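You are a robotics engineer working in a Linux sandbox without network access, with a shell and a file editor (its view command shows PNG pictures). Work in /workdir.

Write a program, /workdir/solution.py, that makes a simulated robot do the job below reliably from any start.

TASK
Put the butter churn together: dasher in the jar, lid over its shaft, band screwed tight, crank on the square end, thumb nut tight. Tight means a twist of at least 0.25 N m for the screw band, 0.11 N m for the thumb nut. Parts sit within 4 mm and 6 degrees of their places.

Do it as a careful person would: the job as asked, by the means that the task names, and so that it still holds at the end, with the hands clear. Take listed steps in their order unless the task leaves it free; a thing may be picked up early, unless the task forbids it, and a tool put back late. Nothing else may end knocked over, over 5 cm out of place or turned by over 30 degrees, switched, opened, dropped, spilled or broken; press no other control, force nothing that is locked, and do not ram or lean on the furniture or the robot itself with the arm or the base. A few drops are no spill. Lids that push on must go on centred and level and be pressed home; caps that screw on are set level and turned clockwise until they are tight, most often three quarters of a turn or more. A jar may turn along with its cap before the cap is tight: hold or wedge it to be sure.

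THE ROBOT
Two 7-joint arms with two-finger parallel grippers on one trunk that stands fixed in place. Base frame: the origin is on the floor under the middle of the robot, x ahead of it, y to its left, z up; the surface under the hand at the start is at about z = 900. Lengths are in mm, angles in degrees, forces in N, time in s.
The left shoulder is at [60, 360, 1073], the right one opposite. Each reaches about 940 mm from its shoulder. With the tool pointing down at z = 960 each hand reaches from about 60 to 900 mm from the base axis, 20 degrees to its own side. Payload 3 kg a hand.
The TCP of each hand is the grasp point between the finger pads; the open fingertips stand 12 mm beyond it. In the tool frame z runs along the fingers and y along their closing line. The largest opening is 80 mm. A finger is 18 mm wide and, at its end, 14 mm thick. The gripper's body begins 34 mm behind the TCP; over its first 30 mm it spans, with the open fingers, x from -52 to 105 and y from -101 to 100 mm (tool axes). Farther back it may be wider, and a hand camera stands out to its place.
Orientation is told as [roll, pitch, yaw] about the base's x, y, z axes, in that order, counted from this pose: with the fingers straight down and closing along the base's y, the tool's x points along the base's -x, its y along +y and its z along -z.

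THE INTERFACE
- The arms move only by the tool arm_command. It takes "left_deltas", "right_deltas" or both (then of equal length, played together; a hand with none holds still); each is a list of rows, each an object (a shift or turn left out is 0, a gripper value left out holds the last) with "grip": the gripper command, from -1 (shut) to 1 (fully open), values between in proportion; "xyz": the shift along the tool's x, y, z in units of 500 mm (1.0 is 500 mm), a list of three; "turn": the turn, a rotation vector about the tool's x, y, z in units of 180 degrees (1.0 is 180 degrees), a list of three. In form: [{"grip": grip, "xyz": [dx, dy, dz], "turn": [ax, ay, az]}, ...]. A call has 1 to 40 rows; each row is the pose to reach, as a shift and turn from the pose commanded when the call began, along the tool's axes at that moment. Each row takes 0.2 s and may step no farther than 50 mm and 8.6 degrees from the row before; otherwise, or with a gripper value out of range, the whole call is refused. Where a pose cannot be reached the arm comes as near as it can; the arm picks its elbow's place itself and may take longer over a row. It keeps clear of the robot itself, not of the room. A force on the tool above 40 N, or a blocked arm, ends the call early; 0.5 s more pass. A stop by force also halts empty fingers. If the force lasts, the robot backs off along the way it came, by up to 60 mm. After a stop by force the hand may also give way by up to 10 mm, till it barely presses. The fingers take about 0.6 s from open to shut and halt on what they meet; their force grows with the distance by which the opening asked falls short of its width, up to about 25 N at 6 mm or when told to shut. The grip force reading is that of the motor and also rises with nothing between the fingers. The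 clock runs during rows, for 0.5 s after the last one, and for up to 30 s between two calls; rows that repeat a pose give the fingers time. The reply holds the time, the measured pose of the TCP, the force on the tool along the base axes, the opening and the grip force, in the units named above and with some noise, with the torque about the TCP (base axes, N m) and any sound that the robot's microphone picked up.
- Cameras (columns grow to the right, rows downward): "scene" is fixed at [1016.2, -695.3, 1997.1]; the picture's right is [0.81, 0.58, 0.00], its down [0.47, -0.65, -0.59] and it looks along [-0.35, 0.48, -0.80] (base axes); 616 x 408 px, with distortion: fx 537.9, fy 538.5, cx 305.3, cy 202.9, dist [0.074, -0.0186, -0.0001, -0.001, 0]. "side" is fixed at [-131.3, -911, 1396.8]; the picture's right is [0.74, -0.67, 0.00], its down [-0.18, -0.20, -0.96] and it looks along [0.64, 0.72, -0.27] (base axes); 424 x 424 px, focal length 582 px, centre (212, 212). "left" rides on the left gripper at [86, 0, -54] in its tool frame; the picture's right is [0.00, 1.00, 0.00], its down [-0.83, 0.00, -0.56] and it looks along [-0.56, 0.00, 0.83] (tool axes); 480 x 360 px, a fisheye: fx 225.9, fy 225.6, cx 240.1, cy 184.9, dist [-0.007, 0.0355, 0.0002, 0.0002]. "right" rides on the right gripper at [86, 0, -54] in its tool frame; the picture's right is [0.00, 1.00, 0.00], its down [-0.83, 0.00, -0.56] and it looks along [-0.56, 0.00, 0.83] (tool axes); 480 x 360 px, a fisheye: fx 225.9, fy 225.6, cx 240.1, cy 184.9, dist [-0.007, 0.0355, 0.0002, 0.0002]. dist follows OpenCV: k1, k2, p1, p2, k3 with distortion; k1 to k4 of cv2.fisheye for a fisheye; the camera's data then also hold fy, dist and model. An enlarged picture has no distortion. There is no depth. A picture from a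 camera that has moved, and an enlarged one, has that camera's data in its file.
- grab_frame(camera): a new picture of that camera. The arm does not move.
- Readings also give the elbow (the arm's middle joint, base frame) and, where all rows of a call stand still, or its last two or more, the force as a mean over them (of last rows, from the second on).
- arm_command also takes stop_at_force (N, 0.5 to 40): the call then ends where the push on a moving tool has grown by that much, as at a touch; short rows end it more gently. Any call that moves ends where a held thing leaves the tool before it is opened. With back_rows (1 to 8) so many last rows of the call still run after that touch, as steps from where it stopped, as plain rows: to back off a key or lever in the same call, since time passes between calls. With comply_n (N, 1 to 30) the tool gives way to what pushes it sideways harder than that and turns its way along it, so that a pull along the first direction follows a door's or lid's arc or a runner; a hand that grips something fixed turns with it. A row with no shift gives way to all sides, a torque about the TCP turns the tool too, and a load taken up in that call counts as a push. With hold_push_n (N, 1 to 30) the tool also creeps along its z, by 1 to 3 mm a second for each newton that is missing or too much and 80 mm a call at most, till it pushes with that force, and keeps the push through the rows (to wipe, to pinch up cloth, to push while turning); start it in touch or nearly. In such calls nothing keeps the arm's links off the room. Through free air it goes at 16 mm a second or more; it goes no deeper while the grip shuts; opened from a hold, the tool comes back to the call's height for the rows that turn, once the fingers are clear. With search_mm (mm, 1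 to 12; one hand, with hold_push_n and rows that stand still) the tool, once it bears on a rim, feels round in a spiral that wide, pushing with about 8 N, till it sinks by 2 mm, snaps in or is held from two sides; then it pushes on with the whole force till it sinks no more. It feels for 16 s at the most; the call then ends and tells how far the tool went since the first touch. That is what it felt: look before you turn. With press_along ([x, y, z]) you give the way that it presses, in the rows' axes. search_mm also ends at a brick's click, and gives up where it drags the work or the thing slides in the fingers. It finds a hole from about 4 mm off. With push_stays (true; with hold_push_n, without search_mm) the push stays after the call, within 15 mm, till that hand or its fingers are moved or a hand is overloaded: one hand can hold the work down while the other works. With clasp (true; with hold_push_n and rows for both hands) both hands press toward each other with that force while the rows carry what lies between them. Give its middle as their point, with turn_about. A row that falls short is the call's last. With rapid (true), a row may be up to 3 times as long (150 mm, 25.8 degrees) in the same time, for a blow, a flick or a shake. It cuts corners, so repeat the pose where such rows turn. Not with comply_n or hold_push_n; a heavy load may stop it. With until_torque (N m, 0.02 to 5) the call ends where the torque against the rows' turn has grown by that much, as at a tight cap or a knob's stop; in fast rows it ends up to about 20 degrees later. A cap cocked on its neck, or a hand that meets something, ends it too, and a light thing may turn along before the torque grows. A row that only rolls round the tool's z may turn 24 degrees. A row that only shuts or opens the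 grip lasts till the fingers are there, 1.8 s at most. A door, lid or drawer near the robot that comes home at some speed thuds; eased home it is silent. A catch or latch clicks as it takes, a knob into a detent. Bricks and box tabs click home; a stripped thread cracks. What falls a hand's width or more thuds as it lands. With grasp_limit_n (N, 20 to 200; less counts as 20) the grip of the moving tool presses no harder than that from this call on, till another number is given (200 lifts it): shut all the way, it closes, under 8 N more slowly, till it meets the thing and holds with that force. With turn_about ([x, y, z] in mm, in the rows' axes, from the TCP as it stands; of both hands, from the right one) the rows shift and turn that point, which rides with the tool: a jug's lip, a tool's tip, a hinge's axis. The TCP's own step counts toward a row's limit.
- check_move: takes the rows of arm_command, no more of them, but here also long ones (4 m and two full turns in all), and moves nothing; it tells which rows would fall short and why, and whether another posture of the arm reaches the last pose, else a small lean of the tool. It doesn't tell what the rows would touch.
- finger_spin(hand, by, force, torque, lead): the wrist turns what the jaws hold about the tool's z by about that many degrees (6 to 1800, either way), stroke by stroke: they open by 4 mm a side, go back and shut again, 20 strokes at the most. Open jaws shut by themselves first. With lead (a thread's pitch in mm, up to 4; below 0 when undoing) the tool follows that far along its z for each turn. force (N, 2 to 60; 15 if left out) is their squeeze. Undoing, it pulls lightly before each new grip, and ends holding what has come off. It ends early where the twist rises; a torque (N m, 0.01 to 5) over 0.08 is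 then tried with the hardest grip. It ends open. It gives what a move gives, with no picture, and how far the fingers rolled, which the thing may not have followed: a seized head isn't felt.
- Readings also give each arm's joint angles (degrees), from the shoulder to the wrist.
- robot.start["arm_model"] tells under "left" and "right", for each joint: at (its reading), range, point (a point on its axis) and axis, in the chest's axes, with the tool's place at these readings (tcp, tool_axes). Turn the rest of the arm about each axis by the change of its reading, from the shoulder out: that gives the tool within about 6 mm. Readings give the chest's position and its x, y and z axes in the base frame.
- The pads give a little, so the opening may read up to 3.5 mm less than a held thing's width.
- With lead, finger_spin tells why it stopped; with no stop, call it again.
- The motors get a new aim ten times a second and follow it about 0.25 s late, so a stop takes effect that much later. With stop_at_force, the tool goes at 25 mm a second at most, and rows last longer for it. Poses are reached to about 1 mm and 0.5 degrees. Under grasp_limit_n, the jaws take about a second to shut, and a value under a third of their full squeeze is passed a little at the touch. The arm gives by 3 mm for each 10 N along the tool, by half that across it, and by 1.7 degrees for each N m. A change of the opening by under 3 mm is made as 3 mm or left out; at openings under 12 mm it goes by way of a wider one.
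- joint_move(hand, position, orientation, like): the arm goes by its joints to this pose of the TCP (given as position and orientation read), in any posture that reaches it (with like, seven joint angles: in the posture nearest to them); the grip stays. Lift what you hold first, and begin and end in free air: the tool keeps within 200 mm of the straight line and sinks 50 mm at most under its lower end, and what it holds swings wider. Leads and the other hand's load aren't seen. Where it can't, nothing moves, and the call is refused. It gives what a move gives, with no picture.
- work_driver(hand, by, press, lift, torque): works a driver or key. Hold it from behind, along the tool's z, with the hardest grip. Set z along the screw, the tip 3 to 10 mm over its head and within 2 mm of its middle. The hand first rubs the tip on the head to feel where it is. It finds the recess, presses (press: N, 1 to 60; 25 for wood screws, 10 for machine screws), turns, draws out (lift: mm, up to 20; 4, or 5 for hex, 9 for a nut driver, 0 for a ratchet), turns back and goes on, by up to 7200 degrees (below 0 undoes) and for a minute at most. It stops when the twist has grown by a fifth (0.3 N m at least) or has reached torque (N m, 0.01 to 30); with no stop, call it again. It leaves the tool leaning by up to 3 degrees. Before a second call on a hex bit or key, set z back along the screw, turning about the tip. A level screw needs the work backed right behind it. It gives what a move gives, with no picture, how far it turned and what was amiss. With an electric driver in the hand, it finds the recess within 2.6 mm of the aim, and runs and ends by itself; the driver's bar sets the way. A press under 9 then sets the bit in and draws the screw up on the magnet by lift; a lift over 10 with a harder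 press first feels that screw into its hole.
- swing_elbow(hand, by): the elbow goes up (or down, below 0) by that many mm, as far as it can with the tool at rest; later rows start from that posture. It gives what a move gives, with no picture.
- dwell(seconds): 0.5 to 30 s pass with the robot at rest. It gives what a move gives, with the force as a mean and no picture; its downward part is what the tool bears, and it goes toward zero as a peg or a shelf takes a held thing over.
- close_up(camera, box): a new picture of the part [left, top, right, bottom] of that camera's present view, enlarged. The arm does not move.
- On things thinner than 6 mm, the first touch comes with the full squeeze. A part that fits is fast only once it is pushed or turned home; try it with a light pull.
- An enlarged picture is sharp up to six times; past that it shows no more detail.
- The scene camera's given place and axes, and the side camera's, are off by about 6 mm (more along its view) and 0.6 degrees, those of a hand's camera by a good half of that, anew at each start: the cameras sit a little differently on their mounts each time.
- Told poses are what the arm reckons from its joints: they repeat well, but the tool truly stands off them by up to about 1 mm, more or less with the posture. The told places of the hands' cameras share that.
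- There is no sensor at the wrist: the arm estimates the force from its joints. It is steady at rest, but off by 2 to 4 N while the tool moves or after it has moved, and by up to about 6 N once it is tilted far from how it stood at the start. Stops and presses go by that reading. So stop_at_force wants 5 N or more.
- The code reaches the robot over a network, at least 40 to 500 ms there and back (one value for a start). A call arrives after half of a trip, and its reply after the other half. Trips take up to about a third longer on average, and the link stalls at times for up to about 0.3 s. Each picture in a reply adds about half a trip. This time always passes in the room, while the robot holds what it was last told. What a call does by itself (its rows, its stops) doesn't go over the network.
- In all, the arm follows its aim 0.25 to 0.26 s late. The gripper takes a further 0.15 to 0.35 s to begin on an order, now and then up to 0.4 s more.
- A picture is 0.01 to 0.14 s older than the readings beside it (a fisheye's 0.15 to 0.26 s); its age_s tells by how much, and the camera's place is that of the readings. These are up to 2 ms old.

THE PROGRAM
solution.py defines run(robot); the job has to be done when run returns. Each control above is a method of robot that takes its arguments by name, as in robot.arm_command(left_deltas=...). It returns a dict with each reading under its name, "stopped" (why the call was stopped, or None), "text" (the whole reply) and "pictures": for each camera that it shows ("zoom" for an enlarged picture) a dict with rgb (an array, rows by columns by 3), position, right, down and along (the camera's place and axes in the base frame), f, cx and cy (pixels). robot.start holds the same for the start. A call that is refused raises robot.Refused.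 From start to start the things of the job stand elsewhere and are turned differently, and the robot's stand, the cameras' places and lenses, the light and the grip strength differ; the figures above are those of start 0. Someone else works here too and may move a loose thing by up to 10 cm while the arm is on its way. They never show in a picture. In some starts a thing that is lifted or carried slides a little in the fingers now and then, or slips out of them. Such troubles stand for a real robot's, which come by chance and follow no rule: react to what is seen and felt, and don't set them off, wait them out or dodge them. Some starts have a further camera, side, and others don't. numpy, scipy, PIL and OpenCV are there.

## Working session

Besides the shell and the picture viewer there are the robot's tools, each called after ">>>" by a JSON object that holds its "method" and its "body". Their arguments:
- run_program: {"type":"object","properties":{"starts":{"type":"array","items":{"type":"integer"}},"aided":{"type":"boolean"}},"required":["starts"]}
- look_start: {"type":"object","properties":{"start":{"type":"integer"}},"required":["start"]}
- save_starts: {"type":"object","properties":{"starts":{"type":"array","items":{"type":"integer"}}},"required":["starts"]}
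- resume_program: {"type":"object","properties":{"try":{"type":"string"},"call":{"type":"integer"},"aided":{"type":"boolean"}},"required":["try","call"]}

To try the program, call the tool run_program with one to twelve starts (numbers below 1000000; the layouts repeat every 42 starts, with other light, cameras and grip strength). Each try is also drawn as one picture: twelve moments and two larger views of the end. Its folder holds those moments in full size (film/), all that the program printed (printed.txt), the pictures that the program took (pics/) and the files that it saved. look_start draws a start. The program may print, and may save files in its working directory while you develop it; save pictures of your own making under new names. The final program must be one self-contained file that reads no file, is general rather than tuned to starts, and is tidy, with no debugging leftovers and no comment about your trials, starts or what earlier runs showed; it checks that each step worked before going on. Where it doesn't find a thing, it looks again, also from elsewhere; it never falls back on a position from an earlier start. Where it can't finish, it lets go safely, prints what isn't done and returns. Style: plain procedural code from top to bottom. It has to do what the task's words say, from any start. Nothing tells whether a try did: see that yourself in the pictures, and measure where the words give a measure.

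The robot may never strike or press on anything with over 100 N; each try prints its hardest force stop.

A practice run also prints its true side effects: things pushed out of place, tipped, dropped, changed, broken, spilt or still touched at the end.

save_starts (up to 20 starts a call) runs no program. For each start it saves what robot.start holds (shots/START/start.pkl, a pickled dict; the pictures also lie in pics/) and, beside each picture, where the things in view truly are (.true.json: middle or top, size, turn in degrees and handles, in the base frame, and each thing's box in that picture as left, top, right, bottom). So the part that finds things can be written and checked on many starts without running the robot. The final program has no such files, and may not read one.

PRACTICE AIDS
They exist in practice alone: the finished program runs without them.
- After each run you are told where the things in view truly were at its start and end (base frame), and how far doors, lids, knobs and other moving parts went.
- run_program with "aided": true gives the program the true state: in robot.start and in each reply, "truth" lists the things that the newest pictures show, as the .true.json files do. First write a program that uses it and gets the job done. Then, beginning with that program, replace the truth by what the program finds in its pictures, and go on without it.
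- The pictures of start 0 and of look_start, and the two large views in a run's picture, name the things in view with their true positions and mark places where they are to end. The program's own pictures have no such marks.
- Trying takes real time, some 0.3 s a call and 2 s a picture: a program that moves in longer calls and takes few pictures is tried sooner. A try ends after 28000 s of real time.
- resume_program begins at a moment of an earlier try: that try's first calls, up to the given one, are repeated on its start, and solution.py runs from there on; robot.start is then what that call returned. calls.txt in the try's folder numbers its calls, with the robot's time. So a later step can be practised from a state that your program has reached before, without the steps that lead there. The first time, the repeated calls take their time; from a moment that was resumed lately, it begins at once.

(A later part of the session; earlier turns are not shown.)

>>> {"method": "run_program", "body": {"starts": [23,60,45,67], "aided": true}}

```text
start 23: the program ran to its end; ended at 921 s after 397 calls; force stops 0; side effects: none; picture: runs/050_start23/film.png
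truly, at the start (base frame, mm): churn jar middle [709.0, -19.0, 975.0], turned -172.0 degrees; wooden dasher middle [645.0, 132.0, 999.0], turned -78.0 degrees; churn lid middle [689.0, -149.0, 916.0], turned -165.0 degrees; crank middle [613.0, -102.0, 921.0], turned 67.0 degrees; screw band middle [637.0, -273.0, 908.0], turned -133.0 degrees; thumb nut middle [765.0, -266.0, 907.0], turned 118.0 degrees
truly, at the end (base frame, mm): churn jar middle [709.0, -19.0, 975.0], turned -172.0 degrees; wooden dasher middle [636.0, 109.0, 999.0], turned 116.0 degrees; churn lid middle [634.0, -182.0, 916.0], turned -142.0 degrees; crank middle [677.0, 222.0, 921.0], turned 37.0 degrees; screw band middle [632.0, -401.0, 908.0], turned -37.0 degrees; thumb nut middle [776.0, -232.0, 910.0], turned 122.0 degrees
truly, parts that move: top drawer slides from 0 (shut) to 465 (open) mm: 0 at the start, 0 to 0 on the way, 0 at the end; second drawer slides from 0 (shut) to 465 (open) mm: 0 at the start, 0 to 0 on the way, 0 at the end; left pantry cupboard door turns from 0 (shut) to 108 (open) degrees: 0 at the start, 0 to 0 on the way, 0 at the end
id[689, -149, 916]y-165t0 band[637, -273, 908]y-133t0 crank[613, -102, 921]y67t0 nut[778, -229, 910]y-156t90
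170 c82 v30 TRUTH jar[709, -19, 975]y-172t0 dasher[645, 132, 999]y-78t0 lid[788, -151, 916]y-157t0 band[637, -273, 908]y-133t0 crank[613, -102, 921]y67t0 nut[769, -230, 907]y-177t180
232 c109 v36 TRUTH jar[709, -19, 975]y-172t0 dasher[645, 132, 999]y-78t0 lid[788, -151, 916]y-157t0 band[637, -273, 908]y-133t0 crank[613, -102, 921]y67t0 nut[774, -232, 910]y70t90
289 c135 v42 TRUTH jar[709, -19, 975]y-172t0 dasher[645, 132, 999]y-78t0 lid[788, -151, 916]y-157t0 band[637, -273, 908]y-133t0 crank[613, -102, 921]y67t0 nut[776, -232, 910]y122t59
359 c162 v48 TRUTH jar[709, -19, 975]y-172t0 dasher[645, 132, 999]y-78t0 lid[788, -151, 916]y-157t0 band[637, -273, 908]y-133t0 crank[708, 234, 909]y174t90 nut[776, -232, 910]y122t59
417 c189 v54 TRUTH jar[709, -19, 975]y-172t0 dasher[645, 132, 999]y-78t0 lid[788, -151, 916]y-157t0 band[637, -273, 908]y-133t0 crank[677, 222, 921]y37t0 nut[776, -232, 910]y122t59
480 c215 v60 TRUTH jar[709, -19, 975]y-172t0 dasher[645, 132, 999]y-78t0 lid[788, -151, 916]y-157t0 band[636, -328, 935]y10t90 crank[677, 222, 921]y37t0 nut[776, -232, 910]y122t59
536 c240 v66 TRUTH jar[709, -19, 975]y-172t0 dasher[645, 132, 999]y-78t0 lid[788, -151, 916]y-157t0 band[632, -401, 908]y-37t0 crank[677, 222, 921]y37t0 nut[776, -232, 910]y122t59
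Setback: the lid is not where it was.
565 c249 v67 TRUTH jar[709, -19, 975]y-172t0 dasher[645, 132, 999]y-78t0 lid[788, -151, 916]y-157t0 band[632, -401, 908]y-37t0 crank[677, 222, 921]y37t0 nut[776, -232, 910]y122t59
636 c288 v86 TRUTH jar[709, -19, 975]y-172t0 dasher[645, 132, 999]y-78t0 lid[788, -151, 916]y-157t0 band[632, -401, 908]y-37t0 crank[677, 222, 921]y37t0 nut[776, -232, 910]y122t59
699 c314 v92 TRUTH jar[709, -19, 975]y-172t0 dasher[645, 132, 999]y-78t0 lid[625, -168, 918]y167t129 band[632, -401, 908]y-37t0 crank[677, 222, 921]y37t0 nut[776, -232, 910]y122t59
763 c340 v98 TRUTH jar[709, -19, 975]y-172t0 dasher[645, 132, 999]y-78t0 lid[634, -182, 916]y-142t0 band[632, -401, 908]y-37t0 crank[677, 222, 921]y37t0 nut[776, -232, 910]y122t59
838 c369 v106 TRUTH jar[709, -19, 975]y-172t0 dasher[602, 90, 920]y114t90 lid[634, -182, 916]y-142t0 band[632, -401, 908]y-37t0 crank[677, 222, 921]y37t0 nut[776, -232, 910]y122t59
911 c397 v114 TRUTH jar[709, -19, 975]y-172t0 dasher[636, 109, 999]y116t0 lid[634, -182, 916]y-142t0 band[632, -401, 908]y-37t0 crank[677, 222, 921]y37t0 nut[776, -232, 910]y122t59

start 60: the program ran to its end; ended at 1050 s after 530 calls; force stops 0; side effects: none; picture: runs/050_start60/film.png
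truly, at the start (base frame, mm): churn jar middle [752.0, 45.0, 975.0], turned -178.0 degrees; wooden dasher middle [809.0, 200.0, 999.0], turned -115.0 degrees; churn lid middle [705.0, 208.0, 916.0], turned -40.0 degrees; crank middle [896.0, -177.0, 921.0], turned 71.0 degrees; screw band middle [809.0, -241.0, 908.0], turned 40.0 degrees; thumb nut middle [810.0, -335.0, 907.0], turned 62.0 degrees
truly, at the end (base frame, mm): churn jar middle [752.0, 45.0, 975.0], turned -178.0 degrees; wooden dasher middle [728.0, 175.0, 999.0], turned -125.0 degrees; churn lid middle [730.0, 318.0, 916.0], turned -73.0 degrees; crank middle [731.0, -112.0, 921.0], turned 165.0 degrees; screw band middle [724.0, -224.0, 908.0], turned 95.0 degrees; thumb nut middle [727.0, -380.0, 907.0], turned 109.0 degrees
truly, parts that move: top drawer slides from 0 (shut) to 465 (open) mm: 0 at the start, 0 to 0 on the way, 0 at the end; slow cooker dial turns from 0 (shut) to 180 (open) degrees: 0 at the start, 0 to 0 on the way, 0 at the end; left pantry cupboard door turns from 0 (shut) to 108 (open) degrees: 0 at the start, 0 to 0 on the way, 0 at the end; second drawer slides from 0 (shut) to 465 (open) mm: 0 at the start, 0 to 0 on the way, 0 at the end
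TRUTH jar[752, 45, 975]y-178t0 dasher[809, 200, 999]y-115t0 lid[705, 208, 916]y-40t0 band[809, -241, 908]y40t0 crank[896, -177, 921]y71t0 nut[728, -368, 910]y177t90
376 c210 v70 TRUTH jar[752, 45, 975]y-178t0 dasher[809, 200, 999]y-115t0 lid[705, 208, 916]y-40t0 band[809, -241, 908]y40t0 crank[896, -177, 921]y71t0 nut[727, -380, 907]y109t0
428 c236 v76 TRUTH jar[752, 45, 975]y-178t0 dasher[809, 200, 999]y-115t0 lid[705, 208, 916]y-40t0 band[809, -241, 908]y40t0 crank[719, -114, 909]y-57t90 nut[727, -380, 907]y109t0
481 c263 v82 TRUTH jar[752, 45, 975]y-178t0 dasher[809, 200, 999]y-115t0 lid[705, 208, 916]y-40t0 band[809, -241, 908]y40t0 crank[731, -112, 921]y165t0 nut[727, -380, 907]y109t0
535 c290 v88 TRUTH jar[752, 45, 975]y-178t0 dasher[809, 200, 999]y-115t0 lid[705, 208, 916]y-40t0 band[728, -280, 934]y-142t90 crank[731, -112, 921]y165t0 nut[727, -380, 907]y109t0
584 c315 v94 TRUTH jar[752, 45, 975]y-178t0 dasher[809, 200, 999]y-115t0 lid[705, 208, 916]y-40t0 band[712, -261, 908]y-50t180 crank[731, -112, 921]y165t0 nut[727, -380, 907]y109t0
642 c341 v100 TRUTH jar[752, 45, 975]y-178t0 dasher[809, 200, 999]y-115t0 lid[705, 208, 916]y-40t0 band[725, -205, 935]y160t90 crank[731, -112, 921]y165t0 nut[727, -380, 907]y109t0
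694 c368 v106 TRUTH jar[752, 45, 975]y-178t0 dasher[809, 200, 999]y-115t0 lid[705, 208, 916]y-40t0 band[724, -224, 908]y95t0 crank[731, -112, 921]y165t0 nut[727, -380, 907]y109t0
756 c395 v112 TRUTH jar[752, 45, 975]y-178t0 dasher[809, 200, 999]y-115t0 lid[712, 311, 918]y6t129 band[724, -224, 908]y95t0 crank[731, -112, 921]y165t0 nut[727, -380, 907]y109t0
803 c420 v118 TRUTH jar[752, 45, 975]y-178t0 dasher[809, 200, 999]y-115t0 lid[730, 320, 916]y-29t180 band[724, -224, 908]y95t0 crank[731, -112, 921]y165t0 nut[727, -380, 907]y109t0
860 c447 v124 TRUTH jar[752, 45, 975]y-178t0 dasher[809, 200, 999]y-115t0 lid[749, 332, 918]y-75t130 band[724, -224, 908]y95t0 crank[731, -112, 921]y165t0 nut[727, -380, 907]y109t0
914 c473 v130 TRUTH jar[752, 45, 975]y-178t0 dasher[809, 200, 999]y-115t0 lid[730, 318, 916]y-73t0 band[724, -224, 908]y95t0 crank[731, -112, 921]y165t0 nut[727, -380, 907]y109t0
971 c502 v138 TRUTH jar[752, 45, 975]y-178t0 dasher[691, 169, 912]y88t103 lid[730, 318, 916]y-73t0 band[724, -224, 908]y95t0 crank[731, -112, 921]y165t0 nut[727, -380, 907]y109t0
1040 c530 v146 TRUTH jar[752, 45, 975]y-178t0 dasher[728, 175, 999]y-125t0 lid[730, 318, 916]y-73t0 band[724, -224, 908]y95t0 crank[731, -112, 921]y165t0 nut[727, -380, 907]y109t0

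start 45: the program ran to its end; ended at 1107 s after 569 calls; force stops 0; side effects: churn band on the floor; picture: runs/050_start45/film.png
truly, at the start (base frame, mm): churn jar middle [508.0, 197.0, 975.0], turned -30.0 degrees; wooden dasher middle [586.0, 72.0, 999.0], turned -49.0 degrees; churn lid middle [667.0, -127.0, 916.0], turned 69.0 degrees; crank middle [590.0, -37.0, 921.0], turned 38.0 degrees; screw band middle [541.0, -216.0, 908.0], turned -53.0 degrees; thumb nut middle [667.0, -13.0, 907.0], turned 59.0 degrees; mesh strainer middle [770.0, -341.0, 1018.0], turned -38.0 degrees; sponge middle [800.0, 310.0, 916.0]; mixing bowl middle [811.0, -374.0, 974.0], turned -90.0 degrees; measuring cup middle [820.0, 140.0, 926.0], turned -15.0 degrees; salt shaker middle [766.0, -494.0, 935.0], turned -90.0 degrees; speckled bowl middle [1027.0, -183.0, 1127.0], turned -90.0 degrees; dish soap middle [1000.0, 340.0, 1012.0], turned -10.0 degrees
truly, at the end (base frame, mm): churn jar middle [508.0, 197.0, 975.0], turned -30.0 degrees; wooden dasher middle [538.0, 55.0, 999.0], turned 6.0 degrees; churn lid middle [661.0, -132.0, 916.0], turned 68.0 degrees; crank middle [588.0, -39.0, 921.0], turned 22.0 degrees; screw band middle [-531.0, -1587.0, 8.0], turned 68.0 degrees; thumb nut middle [748.0, -157.0, 907.0], turned 167.0 degrees
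truly, parts that move: top drawer slides from 0 (shut) to 465 (open) mm: 0 at the start, 0 to 0 on the way, 0 at the end; second drawer slides from 0 (shut) to 465 (open) mm: 0 at the start, 0 to 0 on the way, 0 at the end
 now the measured one).
322 c165 v58 TRUTH jar[508, 197, 975]y-30t0 dasher[586, 72, 999]y-49t0 lid[667, -127, 916]y69t0 band[541, -216, 908]y-53t0 crank[588, -39, 921]y22t0 nut[748, -157, 907]y167t0
434 c234 v93 TRUTH jar[508, 197, 975]y-30t0 dasher[586, 72, 999]y-49t0 lid[667, -127, 916]y69t0 band[541, -216, 908]y-53t0 crank[588, -39, 921]y22t0 nut[748, -157, 907]y167t0
497 c260 v99 TRUTH jar[508, 197, 975]y-30t0 dasher[586, 72, 999]y-49t0 lid[667, -127, 916]y69t0 band[539, -254, 935]y40t90 crank[588, -39, 921]y22t0 nut[748, -157, 907]y167t0
523 c269 v102 SOUND heard: thud
Setback: the right hand did not get there (stopped in row 4 (right hand): the held thing left the tool; the commanded pose is now the measured one).
524 c270 v102 SOUND heard: thud
531 c275 v102 TRUTH jar[508, 197, 975]y-30t0 dasher[586, 72, 999]y-49t0 lid[667, -127, 916]y69t0 band[-531, -1587, 8]y68t0 crank[588, -39, 921]y22t0 nut[748, -157, 907]y167t0
Setback: the band does not sit right.
651 c347 v132 TRUTH jar[508, 197, 975]y-30t0 dasher[586, 72, 999]y-49t0 lid[667, -127, 916]y69t0 band[-531, -1587, 8]y68t0 crank[588, -39, 921]y22t0 nut[748, -157, 907]y167t0
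Setback: the right hand did not get there (stopped in row 4 (right hand): the held thing left the tool; the commanded pose is now the measured one).
690 c362 v135 TRUTH jar[508, 197, 975]y-30t0 dasher[586, 72, 999]y-49t0 lid[665, -131, 916]y65t0 band[-531, -1587, 8]y68t0 crank[588, -39, 921]y22t0 nut[748, -157, 907]y167t0
803 c431 v170 TRUTH jar[508, 197, 975]y-30t0 dasher[586, 72, 999]y-49t0 lid[665, -131, 916]y65t0 band[-531, -1587, 8]y68t0 crank[588, -39, 921]y22t0 nut[748, -157, 907]y167t0
Setback: the right hand did not get there (stopped in row 4 (right hand): the held thing left the tool; the commanded pose is now the measured one).
843 c446 v173 TRUTH jar[508, 197, 975]y-30t0 dasher[586, 72, 999]y-49t0 lid[661, -132, 916]y68t0 band[-531, -1587, 8]y68t0 crank[588, -39, 921]y22t0 nut[748, -157, 907]y167t0
961 c515 v208 TRUTH jar[508, 197, 975]y-30t0 dasher[586, 72, 999]y-49t0 lid[661, -132, 916]y68t0 band[-531, -1587, 8]y68t0 crank[588, -39, 921]y22t0 nut[748, -157, 907]y167t0
1028 c542 v216 TRUTH jar[508, 197, 975]y-30t0 dasher[509, -139, 920]y54t90 lid[661, -132, 916]y68t0 band[-531, -1587, 8]y68t0 crank[588, -39, 921]y22t0 nut[748, -157, 907]y167t0
1095 c569 v224 TRUTH jar[508, 197, 975]y-30t0 dasher[538, 55, 999]y6t0 lid[661, -132, 916]y68t0 band[-531, -1587, 8]y68t0 crank[588, -39, 921]y22t0 nut[748, -157, 907]y167t0

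start 67: the program ran to its end; ended at 984 s after 531 calls; force stops 0; side effects: none; picture: runs/050_start67/film.png
truly, at the start (base frame, mm): churn jar middle [710.0, 81.0, 975.0], turned -42.0 degrees; wooden dasher middle [793.0, 309.0, 999.0], turned -110.0 degrees; churn lid middle [830.0, 168.0, 916.0], turned 180.0 degrees; crank middle [889.0, 13.0, 921.0], turned -110.0 degrees; screw band middle [752.0, -49.0, 908.0], turned 21.0 degrees; thumb nut middle [820.0, -130.0, 907.0], turned 76.0 degrees
truly, at the end (base frame, mm): churn jar middle [712.0, 81.0, 975.0], turned -42.0 degrees; wooden dasher middle [729.0, 223.0, 999.0], turned -139.0 degrees; churn lid middle [833.0, 165.0, 916.0], turned 179.0 degrees; crank middle [728.0, -302.0, 921.0], turned -96.0 degrees; screw band middle [726.0, -65.0, 908.0], turned -134.0 degrees; thumb nut middle [729.0, -163.0, 907.0], turned 73.0 degrees
truly, parts that move: top drawer slides from 0 (shut) to 465 (open) mm: 0 at the start, 0 to 0 on the way, 0 at the end; second drawer slides from 0 (shut) to 465 (open) mm: 0 at the start, 0 to 0 on the way, 0 at the end; left pantry cupboard door turns from 0 (shut) to 108 (open) degrees: 0 at the start, 0 to 0 on the way, 0 at the end; slow cooker dial turns from 0 (shut) to 180 (open) degrees: 0 at the start, 0 to 0 on the way, 0 at the end
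0 TRUTH jar[710, 81, 975]y-42t0 dasher[793, 309, 999]y-110t0 lid[830, 168, 916]y180t0 band[735, -102, 908]y-128t0 crank[728, -302, 921]y-96t0 nut[729, -163, 907]y73t0
467 c243 v66 TRUTH jar[710, 81, 975]y-42t0 dasher[793, 309, 999]y-110t0 lid[830, 168, 916]y180t0 band[732, -66, 934]y145t90 crank[728, -302, 921]y-96t0 nut[729, -163, 907]y73t0
Setback: the band is not where it was.
489 c255 v69 TRUTH jar[710, 81, 975]y-42t0 dasher[793, 309, 999]y-110t0 lid[830, 168, 916]y180t0 band[732, -66, 934]y145t90 crank[728, -302, 921]y-96t0 nut[729, -163, 907]y73t0
550 c294 v88 TRUTH jar[710, 81, 975]y-42t0 dasher[793, 309, 999]y-110t0 lid[830, 168, 916]y180t0 band[732, -66, 934]y145t90 crank[728, -302, 921]y-96t0 nut[729, -163, 907]y73t0
Setback: the band is not where it was.
574 c306 v91 TRUTH jar[710, 81, 975]y-42t0 dasher[793, 309, 999]y-110t0 lid[830, 168, 916]y180t0 band[732, -66, 934]y145t90 crank[728, -302, 921]y-96t0 nut[729, -163, 907]y73t0
633 c345 v110 TRUTH jar[710, 81, 975]y-42t0 dasher[793, 309, 999]y-110t0 lid[830, 168, 916]y180t0 band[732, -66, 934]y145t90 crank[728, -302, 921]y-96t0 nut[729, -163, 907]y73t0
689 c372 v116 TRUTH jar[710, 81, 975]y-42t0 dasher[793, 309, 999]y-110t0 lid[830, 168, 916]y180t0 band[726, -65, 908]y-134t0 crank[728, -302, 921]y-96t0 nut[729, -163, 907]y73t0
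Setback: the lid is not between the fingers as it should be.
717 c385 v119 TRUTH jar[712, 81, 975]y-42t0 dasher[793, 309, 999]y-110t0 lid[831, 166, 916]y179t0 band[726, -65, 908]y-134t0 crank[728, -302, 921]y-96t0 nut[729, -163, 907]y73t0
775 c424 v138 TRUTH jar[712, 81, 975]y-42t0 dasher[793, 309, 999]y-110t0 lid[831, 166, 916]y179t0 band[726, -65, 908]y-134t0 crank[728, -302, 921]y-96t0 nut[729, -163, 907]y73t0
Setback: the lid is not between the fingers as it should be.
804 c437 v141 TRUTH jar[712, 81, 975]y-42t0 dasher[793, 309, 999]y-110t0 lid[833, 165, 916]y179t0 band[726, -65, 908]y-134t0 crank[728, -302, 921]y-96t0 nut[729, -163, 907]y73t0
859 c476 v160 TRUTH jar[712, 81, 975]y-42t0 dasher[793, 309, 999]y-110t0 lid[833, 165, 916]y179t0 band[726, -65, 908]y-134t0 crank[728, -302, 921]y-96t0 nut[729, -163, 907]y73t0
914 c504 v168 TRUTH jar[712, 81, 975]y-42t0 dasher[700, 345, 914]y121t100 lid[833, 165, 916]y179t0 band[726, -65, 908]y-134t0 crank[728, -302, 921]y-96t0 nut[729, -163, 907]y73t0
973 c531 v176 TRUTH jar[712, 81, 975]y-42t0 dasher[729, 223, 999]y-139t0 lid[833, 165, 916]y179t0 band[726, -65, 908]y-134t0 crank[728, -302, 921]y-96t0 nut[729, -163, 907]y73t0
```

```bash
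cd /workdir/runs; for r in 050_start23 050_start60 050_start45 050_start67; do echo "=== $r"; grep -E 'rests|SETBACK|PLAN|REACH|grip |lower|see .* 0\.[0-4]' $r/log.txt | sed -E "s/\{'name.*'tilt': ([0-9]+).*/TRUE t\1/; s/\([-0-9. ]+ y[-0-9.]+ t([0-9]+)\.[0-9]\)/t\1/g; s/  +/ /g" | cut -d' ' -f2- | cut -c1-150 | awk '/PLAN/{printf "\n%s",$0; next} {$1="";$2=""; printf " |%s",$0}' | cut -c1-330; done
```

```text
=== 050_start23

c30 v18 PLAN nut right relay 123 [ 763. -265. 917. 160. -50.] [ 772. -224. 917. -65. 30.] [ 4. 11.] |  see nut t0 0.70 {-1.0 0.4 0.7 y-113 t0} |  see nut t0 0.69 {-0.9 0.3 0.7 y-113 t0} |  grip nut 20.00 36.00 |  lower -2.10 [-0.7 -0.1 1.8] 20.00 |  rests nut t0 0.51 t59 0.44 t90 0.76 t180 0.50 TRUE t90
c57 v24 PLAN nut right relay 100 [ 777. -226. 916. 116. -0.] [ 771. -230. 917. 161. -48.] [15. 21.] |  see nut t90 0.79 {-0.2 0.6 0.2 y-89 t90} |  see nut t90 0.84 {-0.3 0.4 0.1 y-89 t90} |  grip nut 18.70 36.10 |  lower -1.80 [-0.3 0.8 2.4] 18.70 |  rests nut t0 0.81 t59 0.40 t90 0.42 t180 0.89 TRUE t180
c82 v30 PLAN nut right relay 311 [ 767. -228. 917. 160. -50.] [ 769. -229. 917. -20. 30.] [ 3. 27.] |  see nut t180 0.87 {-0.2 0.3 -0.2 y-3 t180} |  see nut t180 0.90 {-0.3 0.4 0.3 y-3 t180} |  grip nut 18.70 35.60 |  lower -1.60 [-0.8 1.4 2.1] 18.70 |  rests nut t0 0.48 t59 0.47 t90 0.71 t180 0.47 TRUE t90
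c109 v36 PLAN nut right relay 176 [ 774. -231. 917. 161. -30.] [ 774. -231. 918. 161. -50.] [15. 50.] |  see nut t90 0.59 {0.4 0.4 0.4 y-90 t90} |  grip nut 18.70 36.40 |  lower -1.40 [0.2 1.6 1.9] 18.70 |  rests nut t0 0.45 t59 0.48 t90 0.49 t180 0.48 TRUE t59
c135 v42 PLAN crank left relay 29 [624. -76. 931. 40. 30.] [670. 245. 917. 85. -48.] [30. 23.] |  see crank t0 0.92 {-1.1 -0.6 0.3 y-0 t0} |  see crank t0 0.84 {-1.0 -0.7 0.3 y-0 t0} |  grip crank 15.90 36.10 |  lower -1.20 [ 0.8 0.4 -2.3] 15.90 |  rests crank t0 0.21 t90 0.86 t90 0.36 TRUE t90
c162 v48 PLAN crank left relay 24 [680. 246. 917. 83. -50.] [697. 244. 931. -52. 38.] [30. 34.] |  see crank t90 0.74 {0.3 0.0 1.8 y-0 t90} |  grip crank 15.50 36.30 |  lower -0.10 [ 0. 0.5 -0.7] 15.50 |  rests crank t0 0.63 t90 0.26 t90 0.27 TRUE t0
c189 v54 PLAN band right relay 4 [ 636. -273. 917. 10. 30.] [ 630. -319. 937. 100. -60.] [30. 38.] |  see band t0 0.91 {0.1 0.3 -0.7 y128 t0} |  see band t0 0.94 {-0.1 0.3 -0.0 y128 t0} |  see band t0 0.93 {-0.0 0.5 0.1 y128 t0} |  grip band 68.10 36.30 |  lower -0.60 [-0.9 1.5 1.1] 68.10 |  rests band t0 0.26 t90 0.67 t180 0.28
c215 v60 PLAN band right relay 26 [ 635. -325. 937. 100. -50.] [ 632. -402. 918. 100. 30.] [30. 54.] |  grip band 67.70 35.80 |  lower -1.50 [-0.2 -1.9 -0.6] 67.70 |  rests band t0 0.78 t90 0.26 t180 0.60 TRUE t0
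c240 v66 PLAN lid right relay 84 [ 689. -151. 917. 80. 30.] [ 627. -250. 933. 125. -60.] [30. 49.] |  see lid t0 0.21 {-100.4 -3.1 0.9 y157 t0} |  SETBACK the lid is not where it was |  rests lid t0 0.93 t127 0.40 t180 0.18 TRUE t0
c288 v86 PLAN lid right relay 196 [ 787. -152. 917. 50. 30.] [ 626. -179. 933. 140. -60.] [19. 32.] |  grip lid 60.50 35.90 |  lower -0.60 [-0.2 1.8 0.8] 60.50 |  rests lid t0 0.25 t127 0.79 t180 0.37 TRUE t129
c314 v92 PLAN lid right relay 99 [ 630. -171. 927. 143. -50.] [ 630. -187. 925. 53. 36.] [20. 39.] |  see lid t127 0.97 {-0.7 0.4 0.4 y158 t129} |  see lid t127 0.94 {0.0 0.4 0.8 y157 t129} |  grip lid 59.10 35.70 |  lower -2.70 [ 0.3 -1.2 4.5] 59.10 |  rests lid t0 0.89 t127 0.22 t180 0.19 TRUE t0
c340 v98 PLAN dasher right relay 37 [ 643. 129. 1043. 70. 45.] [559. 70. 919. 205. -50.] [30. 30.] |  grip dasher 9.20 36.30 |  lower -4.10 [0.6 0.9 4.2] 8.90 |  rests dasher t0 0.24 t97 0.61 TRUE t90
c369 v106 PLAN dasher left relay 14 [ 563. 71. 917. -155. -42.] [ 634. 108. 1043. -110. 54.] [30. 46.] |  grip dasher 9.20 35.60 |  lower -2.60 [-1.9 0.4 -1.3] 9.20 |  rests dasher t0 0.89 t97 0.25 TRUE t0
=== 050_start60

c30 v18 PLAN nut right relay 28 [ 809. -337. 917. -130. -50.] [ 721. -442. 917. -40. 30.] [30. 24.] |  grip nut 19.60 29.20 |  lower -2.30 [-2.1 -2.2 1.9] 18.90 |  rests nut t0 0.39 t59 0.44 t90 0.64 t180 0.45 TRUE t90
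c57 v24 PLAN nut right relay 62 [ 727. -447. 917. 139. 15.] [ 723. -396. 917. 139. -48.] [30. 14.] |  see nut t90 0.79 {-1.1 0.2 -0.3 y91 t90} |  grip nut 18.90 29.30 |  lower -4.20 [-1.4 -1.9 2.9] 18.90 |  rests nut t0 0.75 t59 0.48 t90 0.39 t180 0.83 TRUE t180
c82 v30 PLAN nut right relay 206 [ 725. -396. 917. 130. -50.] [ 727. -336. 917. 85. 30.] [30. 40.] |  see nut t180 0.95 {-0.9 -0.2 0.4 y-116 t180} |  grip nut 19.20 29.30 |  lower -1.10 [ 0.9 -0.2 0.9] 18.90 |  rests nut t0 0.42 t59 0.47 t90 0.80 t180 0.46 TRUE t90
c107 v36 PLAN nut right relay 91 [ 730. -328. 916. -94. -0.] [ 728. -381. 918. -94. -48.] [30. 23.] |  see nut t90 0.44 {-0.9 -1.7 -1.3 y-96 t90} |  SETBACK the nut is not where it was |  rests nut t0 0.39 t59 0.48 t90 0.79 t180 0.44 TRUE t90
c158 v58 PLAN nut right relay 102 [ 729. -327. 917. 86. -15.] [ 728. -378. 917. 86. 30.] [20. 37.] |  grip nut 18.90 29.00 |  lower -1.40 [-0.3 -0.2 2.1] 18.90 |  rests nut t0 0.45 t59 0.48 t90 0.81 t180 0.47 TRUE t90
c184 v64 PLAN nut right relay 54 [ 729. -364. 917. 86. -42.] [ 728. -380. 917. 86. 30.] [18. 37.] |  see nut t90 0.57 {0.1 0.6 0.3 y-91 t90} |  see nut t90 0.77 {0.1 0.2 -0.1 y-91 t90} |  grip nut 18.90 29.00 |  lower -2.40 [-1.1 0.6 4.3] 18.90 |  rests nut t0 0.72 t59 0.42 t90 0.42 t180 0.53 TRUE t0
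c210 v70 PLAN crank right relay 67 [ 902. -150. 930. 170. -50.] [ 730. -141. 917. 35. 30.] [12. 11.] |  see crank t0 0.83 {-1.1 -0.4 0.3 y0 t0} |  grip crank 16.00 29.00 |  lower -2.20 [-1.5 -1.4 5.6] 16.00 |  rests crank t0 0.35 t90 0.75 t90 0.60 TRUE t90
c236 v76 PLAN crank right relay 26 [ 728. -141. 917. 32. 30.] [ 702. -113. 930. -103. -58.] [25. 20.] |  grip crank 15.50 28.80 |  lower -0.10 [0.9 0.3 1.6] 15.50 |  rests crank t0 0.61 t90 0.31 t90 0.28 TRUE t0
c263 v82 PLAN band right relay 13 [ 807. -242. 917. 40. 30.] [ 722. -273. 937. 130. -60.] [25. 33.] |  see band t0 0.90 {-0.1 0.4 -0.2 y-40 t0} |  see band t0 0.89 {-0.4 -0.0 0.2 y-40 t0} |  see band t0 0.85 {0.0 0.2 0.1 y-40 t0} |  grip band 68.30 28.70 |  lower -1.40 [-2.2 -1.8 1.1] 68.30 |  rests band t0 0.26 t90 0.68 t180 0.
c290 v88 PLAN band right relay 124 [ 728. -278. 936. 131. -30.] [ 726. -278. 936. 131. -60.] [30. 55.] |  see band t90 0.85 {-0.6 -0.4 0.3 y-89 t90} |  see band t90 0.71 {-0.2 0.0 0.7 y-88 t90} |  grip band 68.30 29.40 |  lower -0.20 [-1.9 -2.9 1.1] 68.30 |  rests band t0 0.47 t90 0.25 t180 0.90 TRUE t180
c315 v94 PLAN band right relay 182 [ 711. -259. 917. 160. -50.] [ 725. -216. 938. 70. 42.] [30. 43.] |  see band t180 0.64 {-0.3 0.2 0.2 y-130 t180} |  see band t180 0.99 {-0.2 0.3 0.2 y-130 t180} |  grip band 67.80 28.40 |  lower -0.40 [0. 0.7 1.9] 67.80 |  rests band t0 0.21 t90 0.76 t180 0.24 TRUE t90
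c341 v100 PLAN band right relay 131 [ 726. -206. 937. -110. -30.] [ 727. -210. 936. -110. -60.] [30. 18.] |  grip band 68.00 29.00 |  lower -1.50 [-0.1 -2.2 2.7] 68.00 |  rests band t0 0.82 t90 0.22 t180 0.60 TRUE t0
c368 v106 PLAN lid left relay 84 [704. 209. 917. -60. 30.] [ 721. 316. 933. -150. -60.] [30. 46.] |  grip lid 58.70 28.90 |  lower 0.70 [-0.8 2.1 -0.3] 58.70 |  rests lid t0 0.21 t127 0.68 t180 0.34 TRUE t129
c395 v112 PLAN lid left relay 7 [720. 315. 928. 31. -15.] [726. 320. 930. -14. 38.] [30. 22.] |  grip lid 59.20 28.70 |  lower 0.60 [-1.7 1.1 -0.7] 59.20 |  rests lid t0 0.25 t127 0.33 t180 0.99 TRUE t180
c420 v118 PLAN lid left relay 184 [ 731. 321. 930. -110. 30.] [ 723. 318. 933. -155. -60.] [30. 25.] |  see lid t180 1.00 {-0.3 0.1 1.5 y-151 t180} |  see lid t180 0.88 {-0.2 0.3 2.0 y-151 t180} |  see lid t180 0.72 {-0.1 0.3 2.1 y-151 t180} |  grip lid 60.00 29.00 |  lower -1.00 [-2.1 1.8 -0.5] 59.80 |  rests lid t0 0.25 t127 0
c447 v124 PLAN lid left relay 120 [ 742. 330. 928. -164. 15.] [ 723. 319. 928. -164. -58.] [30. 13.] |  see lid t127 0.51 {2.3 0.1 0.9 y-90 t130} |  grip lid 60.50 29.10 |  lower -3.20 [-2. 1.6 2.2] 60.50 |  rests lid t0 0.92 t127 0.31 t180 0.10 TRUE t0
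c473 v130 PLAN dasher left relay 37 [ 808. 201. 1043. -80. 45.] [ 649. 162. 918. -170. -50.] [30. 22.] |  grip dasher 9.20 29.00 |  lower -2.70 [-1.9 1.1 1.9] 9.20 |  rests dasher t0 0.28 t97 0.67 TRUE t103
c502 v138 PLAN dasher left relay 16 [ 647. 161. 917. -170. -42.] [ 727. 181. 1043. -80. 56.] [30. 42.] |  grip dasher 8.70 29.00 |  lower 0.90 [ 0.9 -0.6 1.4] 8.70 |  rests dasher t0 0.91 t97 0.25 TRUE t0
=== 050_start45

c30 v18 PLAN nut right relay 59 [668. -15. 917. 130. 30.] [745. 2. 917. 220. -48.] [24. 9.] |  see nut t0 0.72 {-0.7 0.5 0.3 y-59 t0} |  see nut t0 0.72 {-0.4 0.1 0.4 y-59 t0} |  grip nut 18.90 33.90 |  lower 2.10 [-0.7 -1. 0.2] 18.90 |  lower 1.90 [-2. -4.2 1.5] 18.90 |  rests nut t0 0.48 t59 0.59 t90 0.80 t180 0.49 TRUE t90
c59 v24 PLAN nut right relay 109 [753. -3. 916. 202. -0.] [748. 6. 917. 202. -48.] [10. 21.] |  see nut t90 0.78 {-0.7 0.6 -0.1 y91 t90} |  grip nut 19.80 33.60 |  lower -1.80 [-0.6 -0.8 0.5] 19.80 |  rests nut t0 0.79 t59 0.49 t90 0.42 t180 0.85 TRUE t176
c85 v30 PLAN nut right relay 227 [739. 1. 917. 180. -50.] [685. 27. 917. 135. 30.] [19. 9.] |  see nut t180 0.93 {-0.9 0.3 -0.5 y57 t176} |  see nut t180 0.73 {-0.7 0.3 -0.7 y57 t176} |  see nut t180 0.79 {-0.5 0.3 -0.4 y57 t176} |  grip nut 18.90 34.20 |  SETBACK the right hand did not get there (stopped in row 6 (right hand): 
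c150 v55 PLAN crank left relay 31 [614. -21. 931. 60. 30.] [ 514. -59. 917. -165. -48.] [29. 28.] |  see crank t0 0.86 {0.0 0.2 0.4 y0 t0} |  grip crank 16.10 34.00 |  SETBACK the left hand did not get there (stopped in row 4 (left hand): the held thing left the tool; the commanded pose is now the measured o |  rests crank t0 0.
c234 v93 PLAN band right relay 4 [ 541. -217. 917. 40. 30.] [ 530. -249. 937. 130. -60.] [30. 27.] |  see band t0 0.86 {0.6 0.3 0.2 y53 t0} |  grip band 68.20 34.40 |  lower 0.10 [-1.7 -1.9 0.5] 67.90 |  rests band t0 0.29 t90 0.64 t180 0.33 TRUE t90
c260 v99 PLAN band right relay 119 [ 540. -253. 937. 128. -15.] [ 534. -254. 932. 128. -60.] [30. 31.] |  see band t90 0.68 {0.4 0.3 -0.6 y90 t90} |  grip band 68.20 33.80 |  SETBACK the right hand did not get there (stopped in row 4 (right hand): the held thing left the tool; the commanded pose is now the measure |  rests band 
c347 v132 PLAN lid right relay 105 [ 665. -126. 917. 140. -50.] [ 531. -166. 934. 50. 40.] [22. 21.] |  grip lid 58.90 33.70 |  SETBACK the right hand did not get there (stopped in row 4 (right hand): the held thing left the tool; the commanded pose is now the measure |  rests lid t0 0.97 t127 0.29 t180 0.28 TRUE t0
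c431 v170 PLAN lid right relay 206 [ 666. -128. 917. 90. -42.] [ 530. -166. 935. 45. 40.] [30. 20.] |  grip lid 60.10 34.00 |  SETBACK the right hand did not get there (stopped in row 4 (right hand): the held thing left the tool; the commanded pose is now the measure |  rests lid t0 0.95 t127 0.24 t180 0.20 TRUE t0
c515 v208 PLAN dasher right relay 36 [ 587. 70. 1043. 100. 45.] [ 470. -114. 919. 145. -50.] [30. 30.] |  grip dasher 9.30 33.90 |  lower -3.90 [-3.2 -3.9 4.3] 9.30 |  rests dasher t0 0.32 t97 0.73 TRUE t90
c542 v216 PLAN dasher right relay 15 [ 476. -111. 917. 143. -42.] [ 540. 53. 1043. 143. 54.] [30. 29.] |  grip dasher 9.30 33.80 |  lower -1.30 [-3. -0.2 2.2] 9.30 |  rests dasher t0 0.91 t97 0.35 TRUE t0
=== 050_start67

c30 v18 PLAN nut right relay 53 [ 819. -130. 917. 40. 30.] [ 722. -249. 917. 130. -48.] [27. 33.] |  see nut t0 0.75 {-0.8 0.0 1.0 y-71 t0} |  see nut t0 0.74 {-0.6 0.1 0.9 y-71 t0} |  grip nut 19.90 32.00 |  lower -1.30 [ 1.4 -0.3 2.7] 19.90 |  rests nut t0 0.47 t59 0.48 t90 0.62 t180 0.47 TRUE t90
c56 v24 PLAN nut right relay 49 [ 724. -255. 917. 135. 30.] [ 724. -300. 917. 135. -44.] [26. 10.] |  see nut t90 0.83 {0.3 -0.1 0.2 y-90 t90} |  grip nut 18.80 32.00 |  lower -3.50 [ 2.1 -0.6 1.9] 18.80 |  rests nut t0 0.84 t59 0.45 t90 0.41 t180 0.90 TRUE t180
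c82 v30 PLAN nut right relay 205 [ 727. -300. 917. 100. -50.] [ 729. -240. 917. 100. 30.] [30. 35.] |  see nut t180 0.96 {0.3 0.5 0.4 y-112 t180} |  see nut t180 0.71 {0.3 0.4 0.4 y-112 t180} |  grip nut 19.30 32.10 |  lower -1.30 [-0.7 1.7 0.1] 19.30 |  rests nut t0 0.45 t59 0.46 t90 0.61 t180 0.47 TRUE t90
c108 v36 PLAN nut right relay 78 [ 727. -229. 917. 98. -50.] [ 729. -167. 917. 98. 30.] [ 9. 14.] |  see nut t90 0.73 {0.2 0.0 -0.4 y90 t90} |  see nut t90 0.70 {0.1 0.5 0.3 y90 t90} |  see nut t90 0.73 {-0.1 0.4 0.2 y90 t90} |  grip nut 18.80 32.10 |  lower -1.00 [0. 0.6 1. ] 18.80 |  rests nut t0 0.51 t59 0.45 t90 0.46 t180 0.
c134 v42 PLAN crank right relay 84 [878. -13. 930. 170. -42.] [ 701. -338. 926. 80. 36.] [ 9. 19.] |  grip crank 16.00 32.00 |  lower -2.90 [0.3 0.1 5.5] 16.00 |  rests crank t0 0.36 t90 0.48 t90 0.79 TRUE t90
c161 v48 PLAN crank right relay 23 [ 702. -349. 917. -97. -50.] [ 722. -329. 931. -7. 38.] [30. 35.] |  see crank t90 0.93 {0.8 0.0 1.6 y0 t90} |  grip crank 15.70 31.90 |  lower -0.40 [ 1.3 -0.2 1.2] 15.40 |  rests crank t0 0.67 t90 0.31 t90 0.32 TRUE t0
c188 v54 PLAN band right relay 8 [ 751. -51. 917. -110. -50.] [ 721. -139. 938. 25. 40.] [30. 26.] |  grip band 67.80 31.80 |  lower 10.90 [ 1.3 -2. 1.6] 67.80 |  lower 10.70 [ 1. -2.1 1.4] 67.80 |  rests band t0 0.83 t90 0.28 t180 0.66 TRUE t0
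c216 v60 PLAN band right relay 182 [ 733. -101. 917. 190. -50.] [723. -72. 937. 55. 42.] [30. 28.] |  grip band 67.80 31.70 |  lower 0.60 [ 1.9 -0.4 1.3] 67.80 |  rests band t0 0.27 t90 0.69 t180 0.28 TRUE t90
c243 v66 PLAN band right relay 44 [733. -66. 935. 56. 30.] [ 726. -135. 918. 146. -48.] [21. 34.] |  see band t90 0.83 {0.6 0.2 0.8 y90 t90} |  see band t90 0.40 {2.4 1.8 -0.3 y95 t90} |  SETBACK the band is not where it was |  rests band t0 0.26 t90 0.65 t180 0.28 TRUE t90
c294 v88 PLAN band right relay 141 [733. -67. 935. 56. 30.] [726. -64. 918. 191. -48.] [ 4. 36.] |  see band t90 0.89 {1.1 0.1 0.6 y90 t90} |  see band t90 0.40 {2.7 1.6 -0.2 y95 t90} |  SETBACK the band is not where it was |  rests band t0 0.24 t90 0.67 t180 0.27 TRUE t90
c345 v110 PLAN band right relay 181 [732. -66. 937. 56. 30.] [726. -64. 918. 191. -48.] [ 4. 36.] |  see band t90 0.87 {1.0 0.0 0.6 y90 t90} |  see band t90 0.76 {0.9 0.1 0.6 y-90 t90} |  grip band 68.30 31.80 |  lower -1.20 [ 3.4 -0.7 3.9] 68.30 |  rests band t0 0.57 t90 0.27 t180 0.60 TRUE t0
c372 v116 PLAN lid left relay 182 [ 829. 168. 917. -160. -15.] [723. 226. 933. -25. 40.] [12. 13.] |  SETBACK the lid is not between the fingers as it should be |  rests lid t0 0.92 t127 0.17 t180 0.21 TRUE t0
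c424 v138 PLAN lid left relay 296 [ 832. 165. 917. -120. -15.] [722. 228. 935. -30. 40.] [ 8. 13.] |  see lid t0 0.97 {-0.1 0.3 1.2 y-179 t0} |  see lid t0 0.89 {-0.1 0.2 0.9 y-179 t0} |  see lid t0 0.80 {-0.1 0.3 0.8 y-179 t0} |  SETBACK the lid is not between the fingers as it should be |  rests lid t0 0.85 t127 0.38 t180 0.34
c476 v160 PLAN dasher left relay 37 [ 792. 310. 1043. -50. 45.] [ 666. 316. 919. -140. -50.] [30. 41.] |  grip dasher 9.20 31.80 |  lower -2.30 [-2. 1.6 2.9] 9.20 |  rests dasher t0 0.26 t97 0.77 TRUE t100
c504 v168 PLAN dasher left relay 13 [ 668. 315. 917. -139. -42.] [ 729. 234. 1042. -94. 56.] [30. 36.] |  grip dasher 8.70 32.10 |  lower -0.20 [2.9 2.1 1. ] 8.70 |  rests dasher t0 0.93 t97 0.26 TRUE t0
```

```bash
cd /workdir/dev; ls; wc -l *.py | tail -30; cat b.sh final.sh
```

```text
C20.pkl
arm.py
b.sh
base.py
dbg.py
dev.py
e1.py
e10.py
e11.py
e12.py
e13.py
e14.py
e15.py
e16.py
e17.py
e18.py
e19.py
e2.py
e20.py
e21.py
e22.py
e23.py
e24.py
e25.py
e26.py
e27.py
e28.py
e3.py
e30.py
e31.py
e4.py
e5.py
e6.py
e7.py
e8.py
e9.py
final.sh
fing.pkl
geo.py
head.py
job.py
lg.sh
mkres.sh
motion.py
motion0.py
plan.py
plan0.py
res.py
scene.py
shapes.py
st.py
sv.py
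t1.py
t10.py
t11.py
t12.py
t13.py
t14.py
t15.py
t16.py
t17.py
t18.py
t19.py
t2.py
t20.py
t21.py
t22.py
t23.py
t24.py
t25.py
t26.py
t27.py
t3.py
t30.py
t31.py
t32.py
t33.py
t34.py
t35.py
t36.py
t37.py
t4.py
t40.py
t41.py
t42.py
t43.py
t44.py
t45.py
t46.py
t47.py
t48.py
t49.py
t5.py
t6.py
t7.py
t8.py
t9.py
t_cal.py
vision.py
xp.py
     9 t27.py
    27 t3.py
    20 t30.py
    18 t31.py
    11 t32.py
    22 t33.py
     6 t34.py
    10 t35.py
    16 t36.py
    11 t37.py
    15 t4.py
     9 t40.py
    18 t41.py
    16 t42.py
    12 t43.py
     9 t44.py
    33 t45.py
     9 t46.py
    12 t47.py
    13 t48.py
    14 t49.py
    12 t5.py
    26 t6.py
    20 t7.py
     6 t8.py
    10 t9.py
    42 t_cal.py
   145 vision.py
    46 xp.py
  3730 total
#!/bin/bash
cd /workdir/dev; cat head.py geo.py shapes.py vision.py arm.py motion.py scene.py plan.py job.py dev.py $1 > ../solution.py; python3 -m py_compile ../solution.py; python3 -m pyflakes ../solution.py 2>/dev/null
#!/bin/bash
cd /workdir/dev; cat head.py geo.py shapes.py vision.py arm.py motion.py scene.py plan.py job.py | grep -v '# dev$' > ../solution.py; python3 -m py_compile ../solution.py; python3 -m pyflakes ../solution.py; rm -rf ../__pycache__; wc -l ../solution.py
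```

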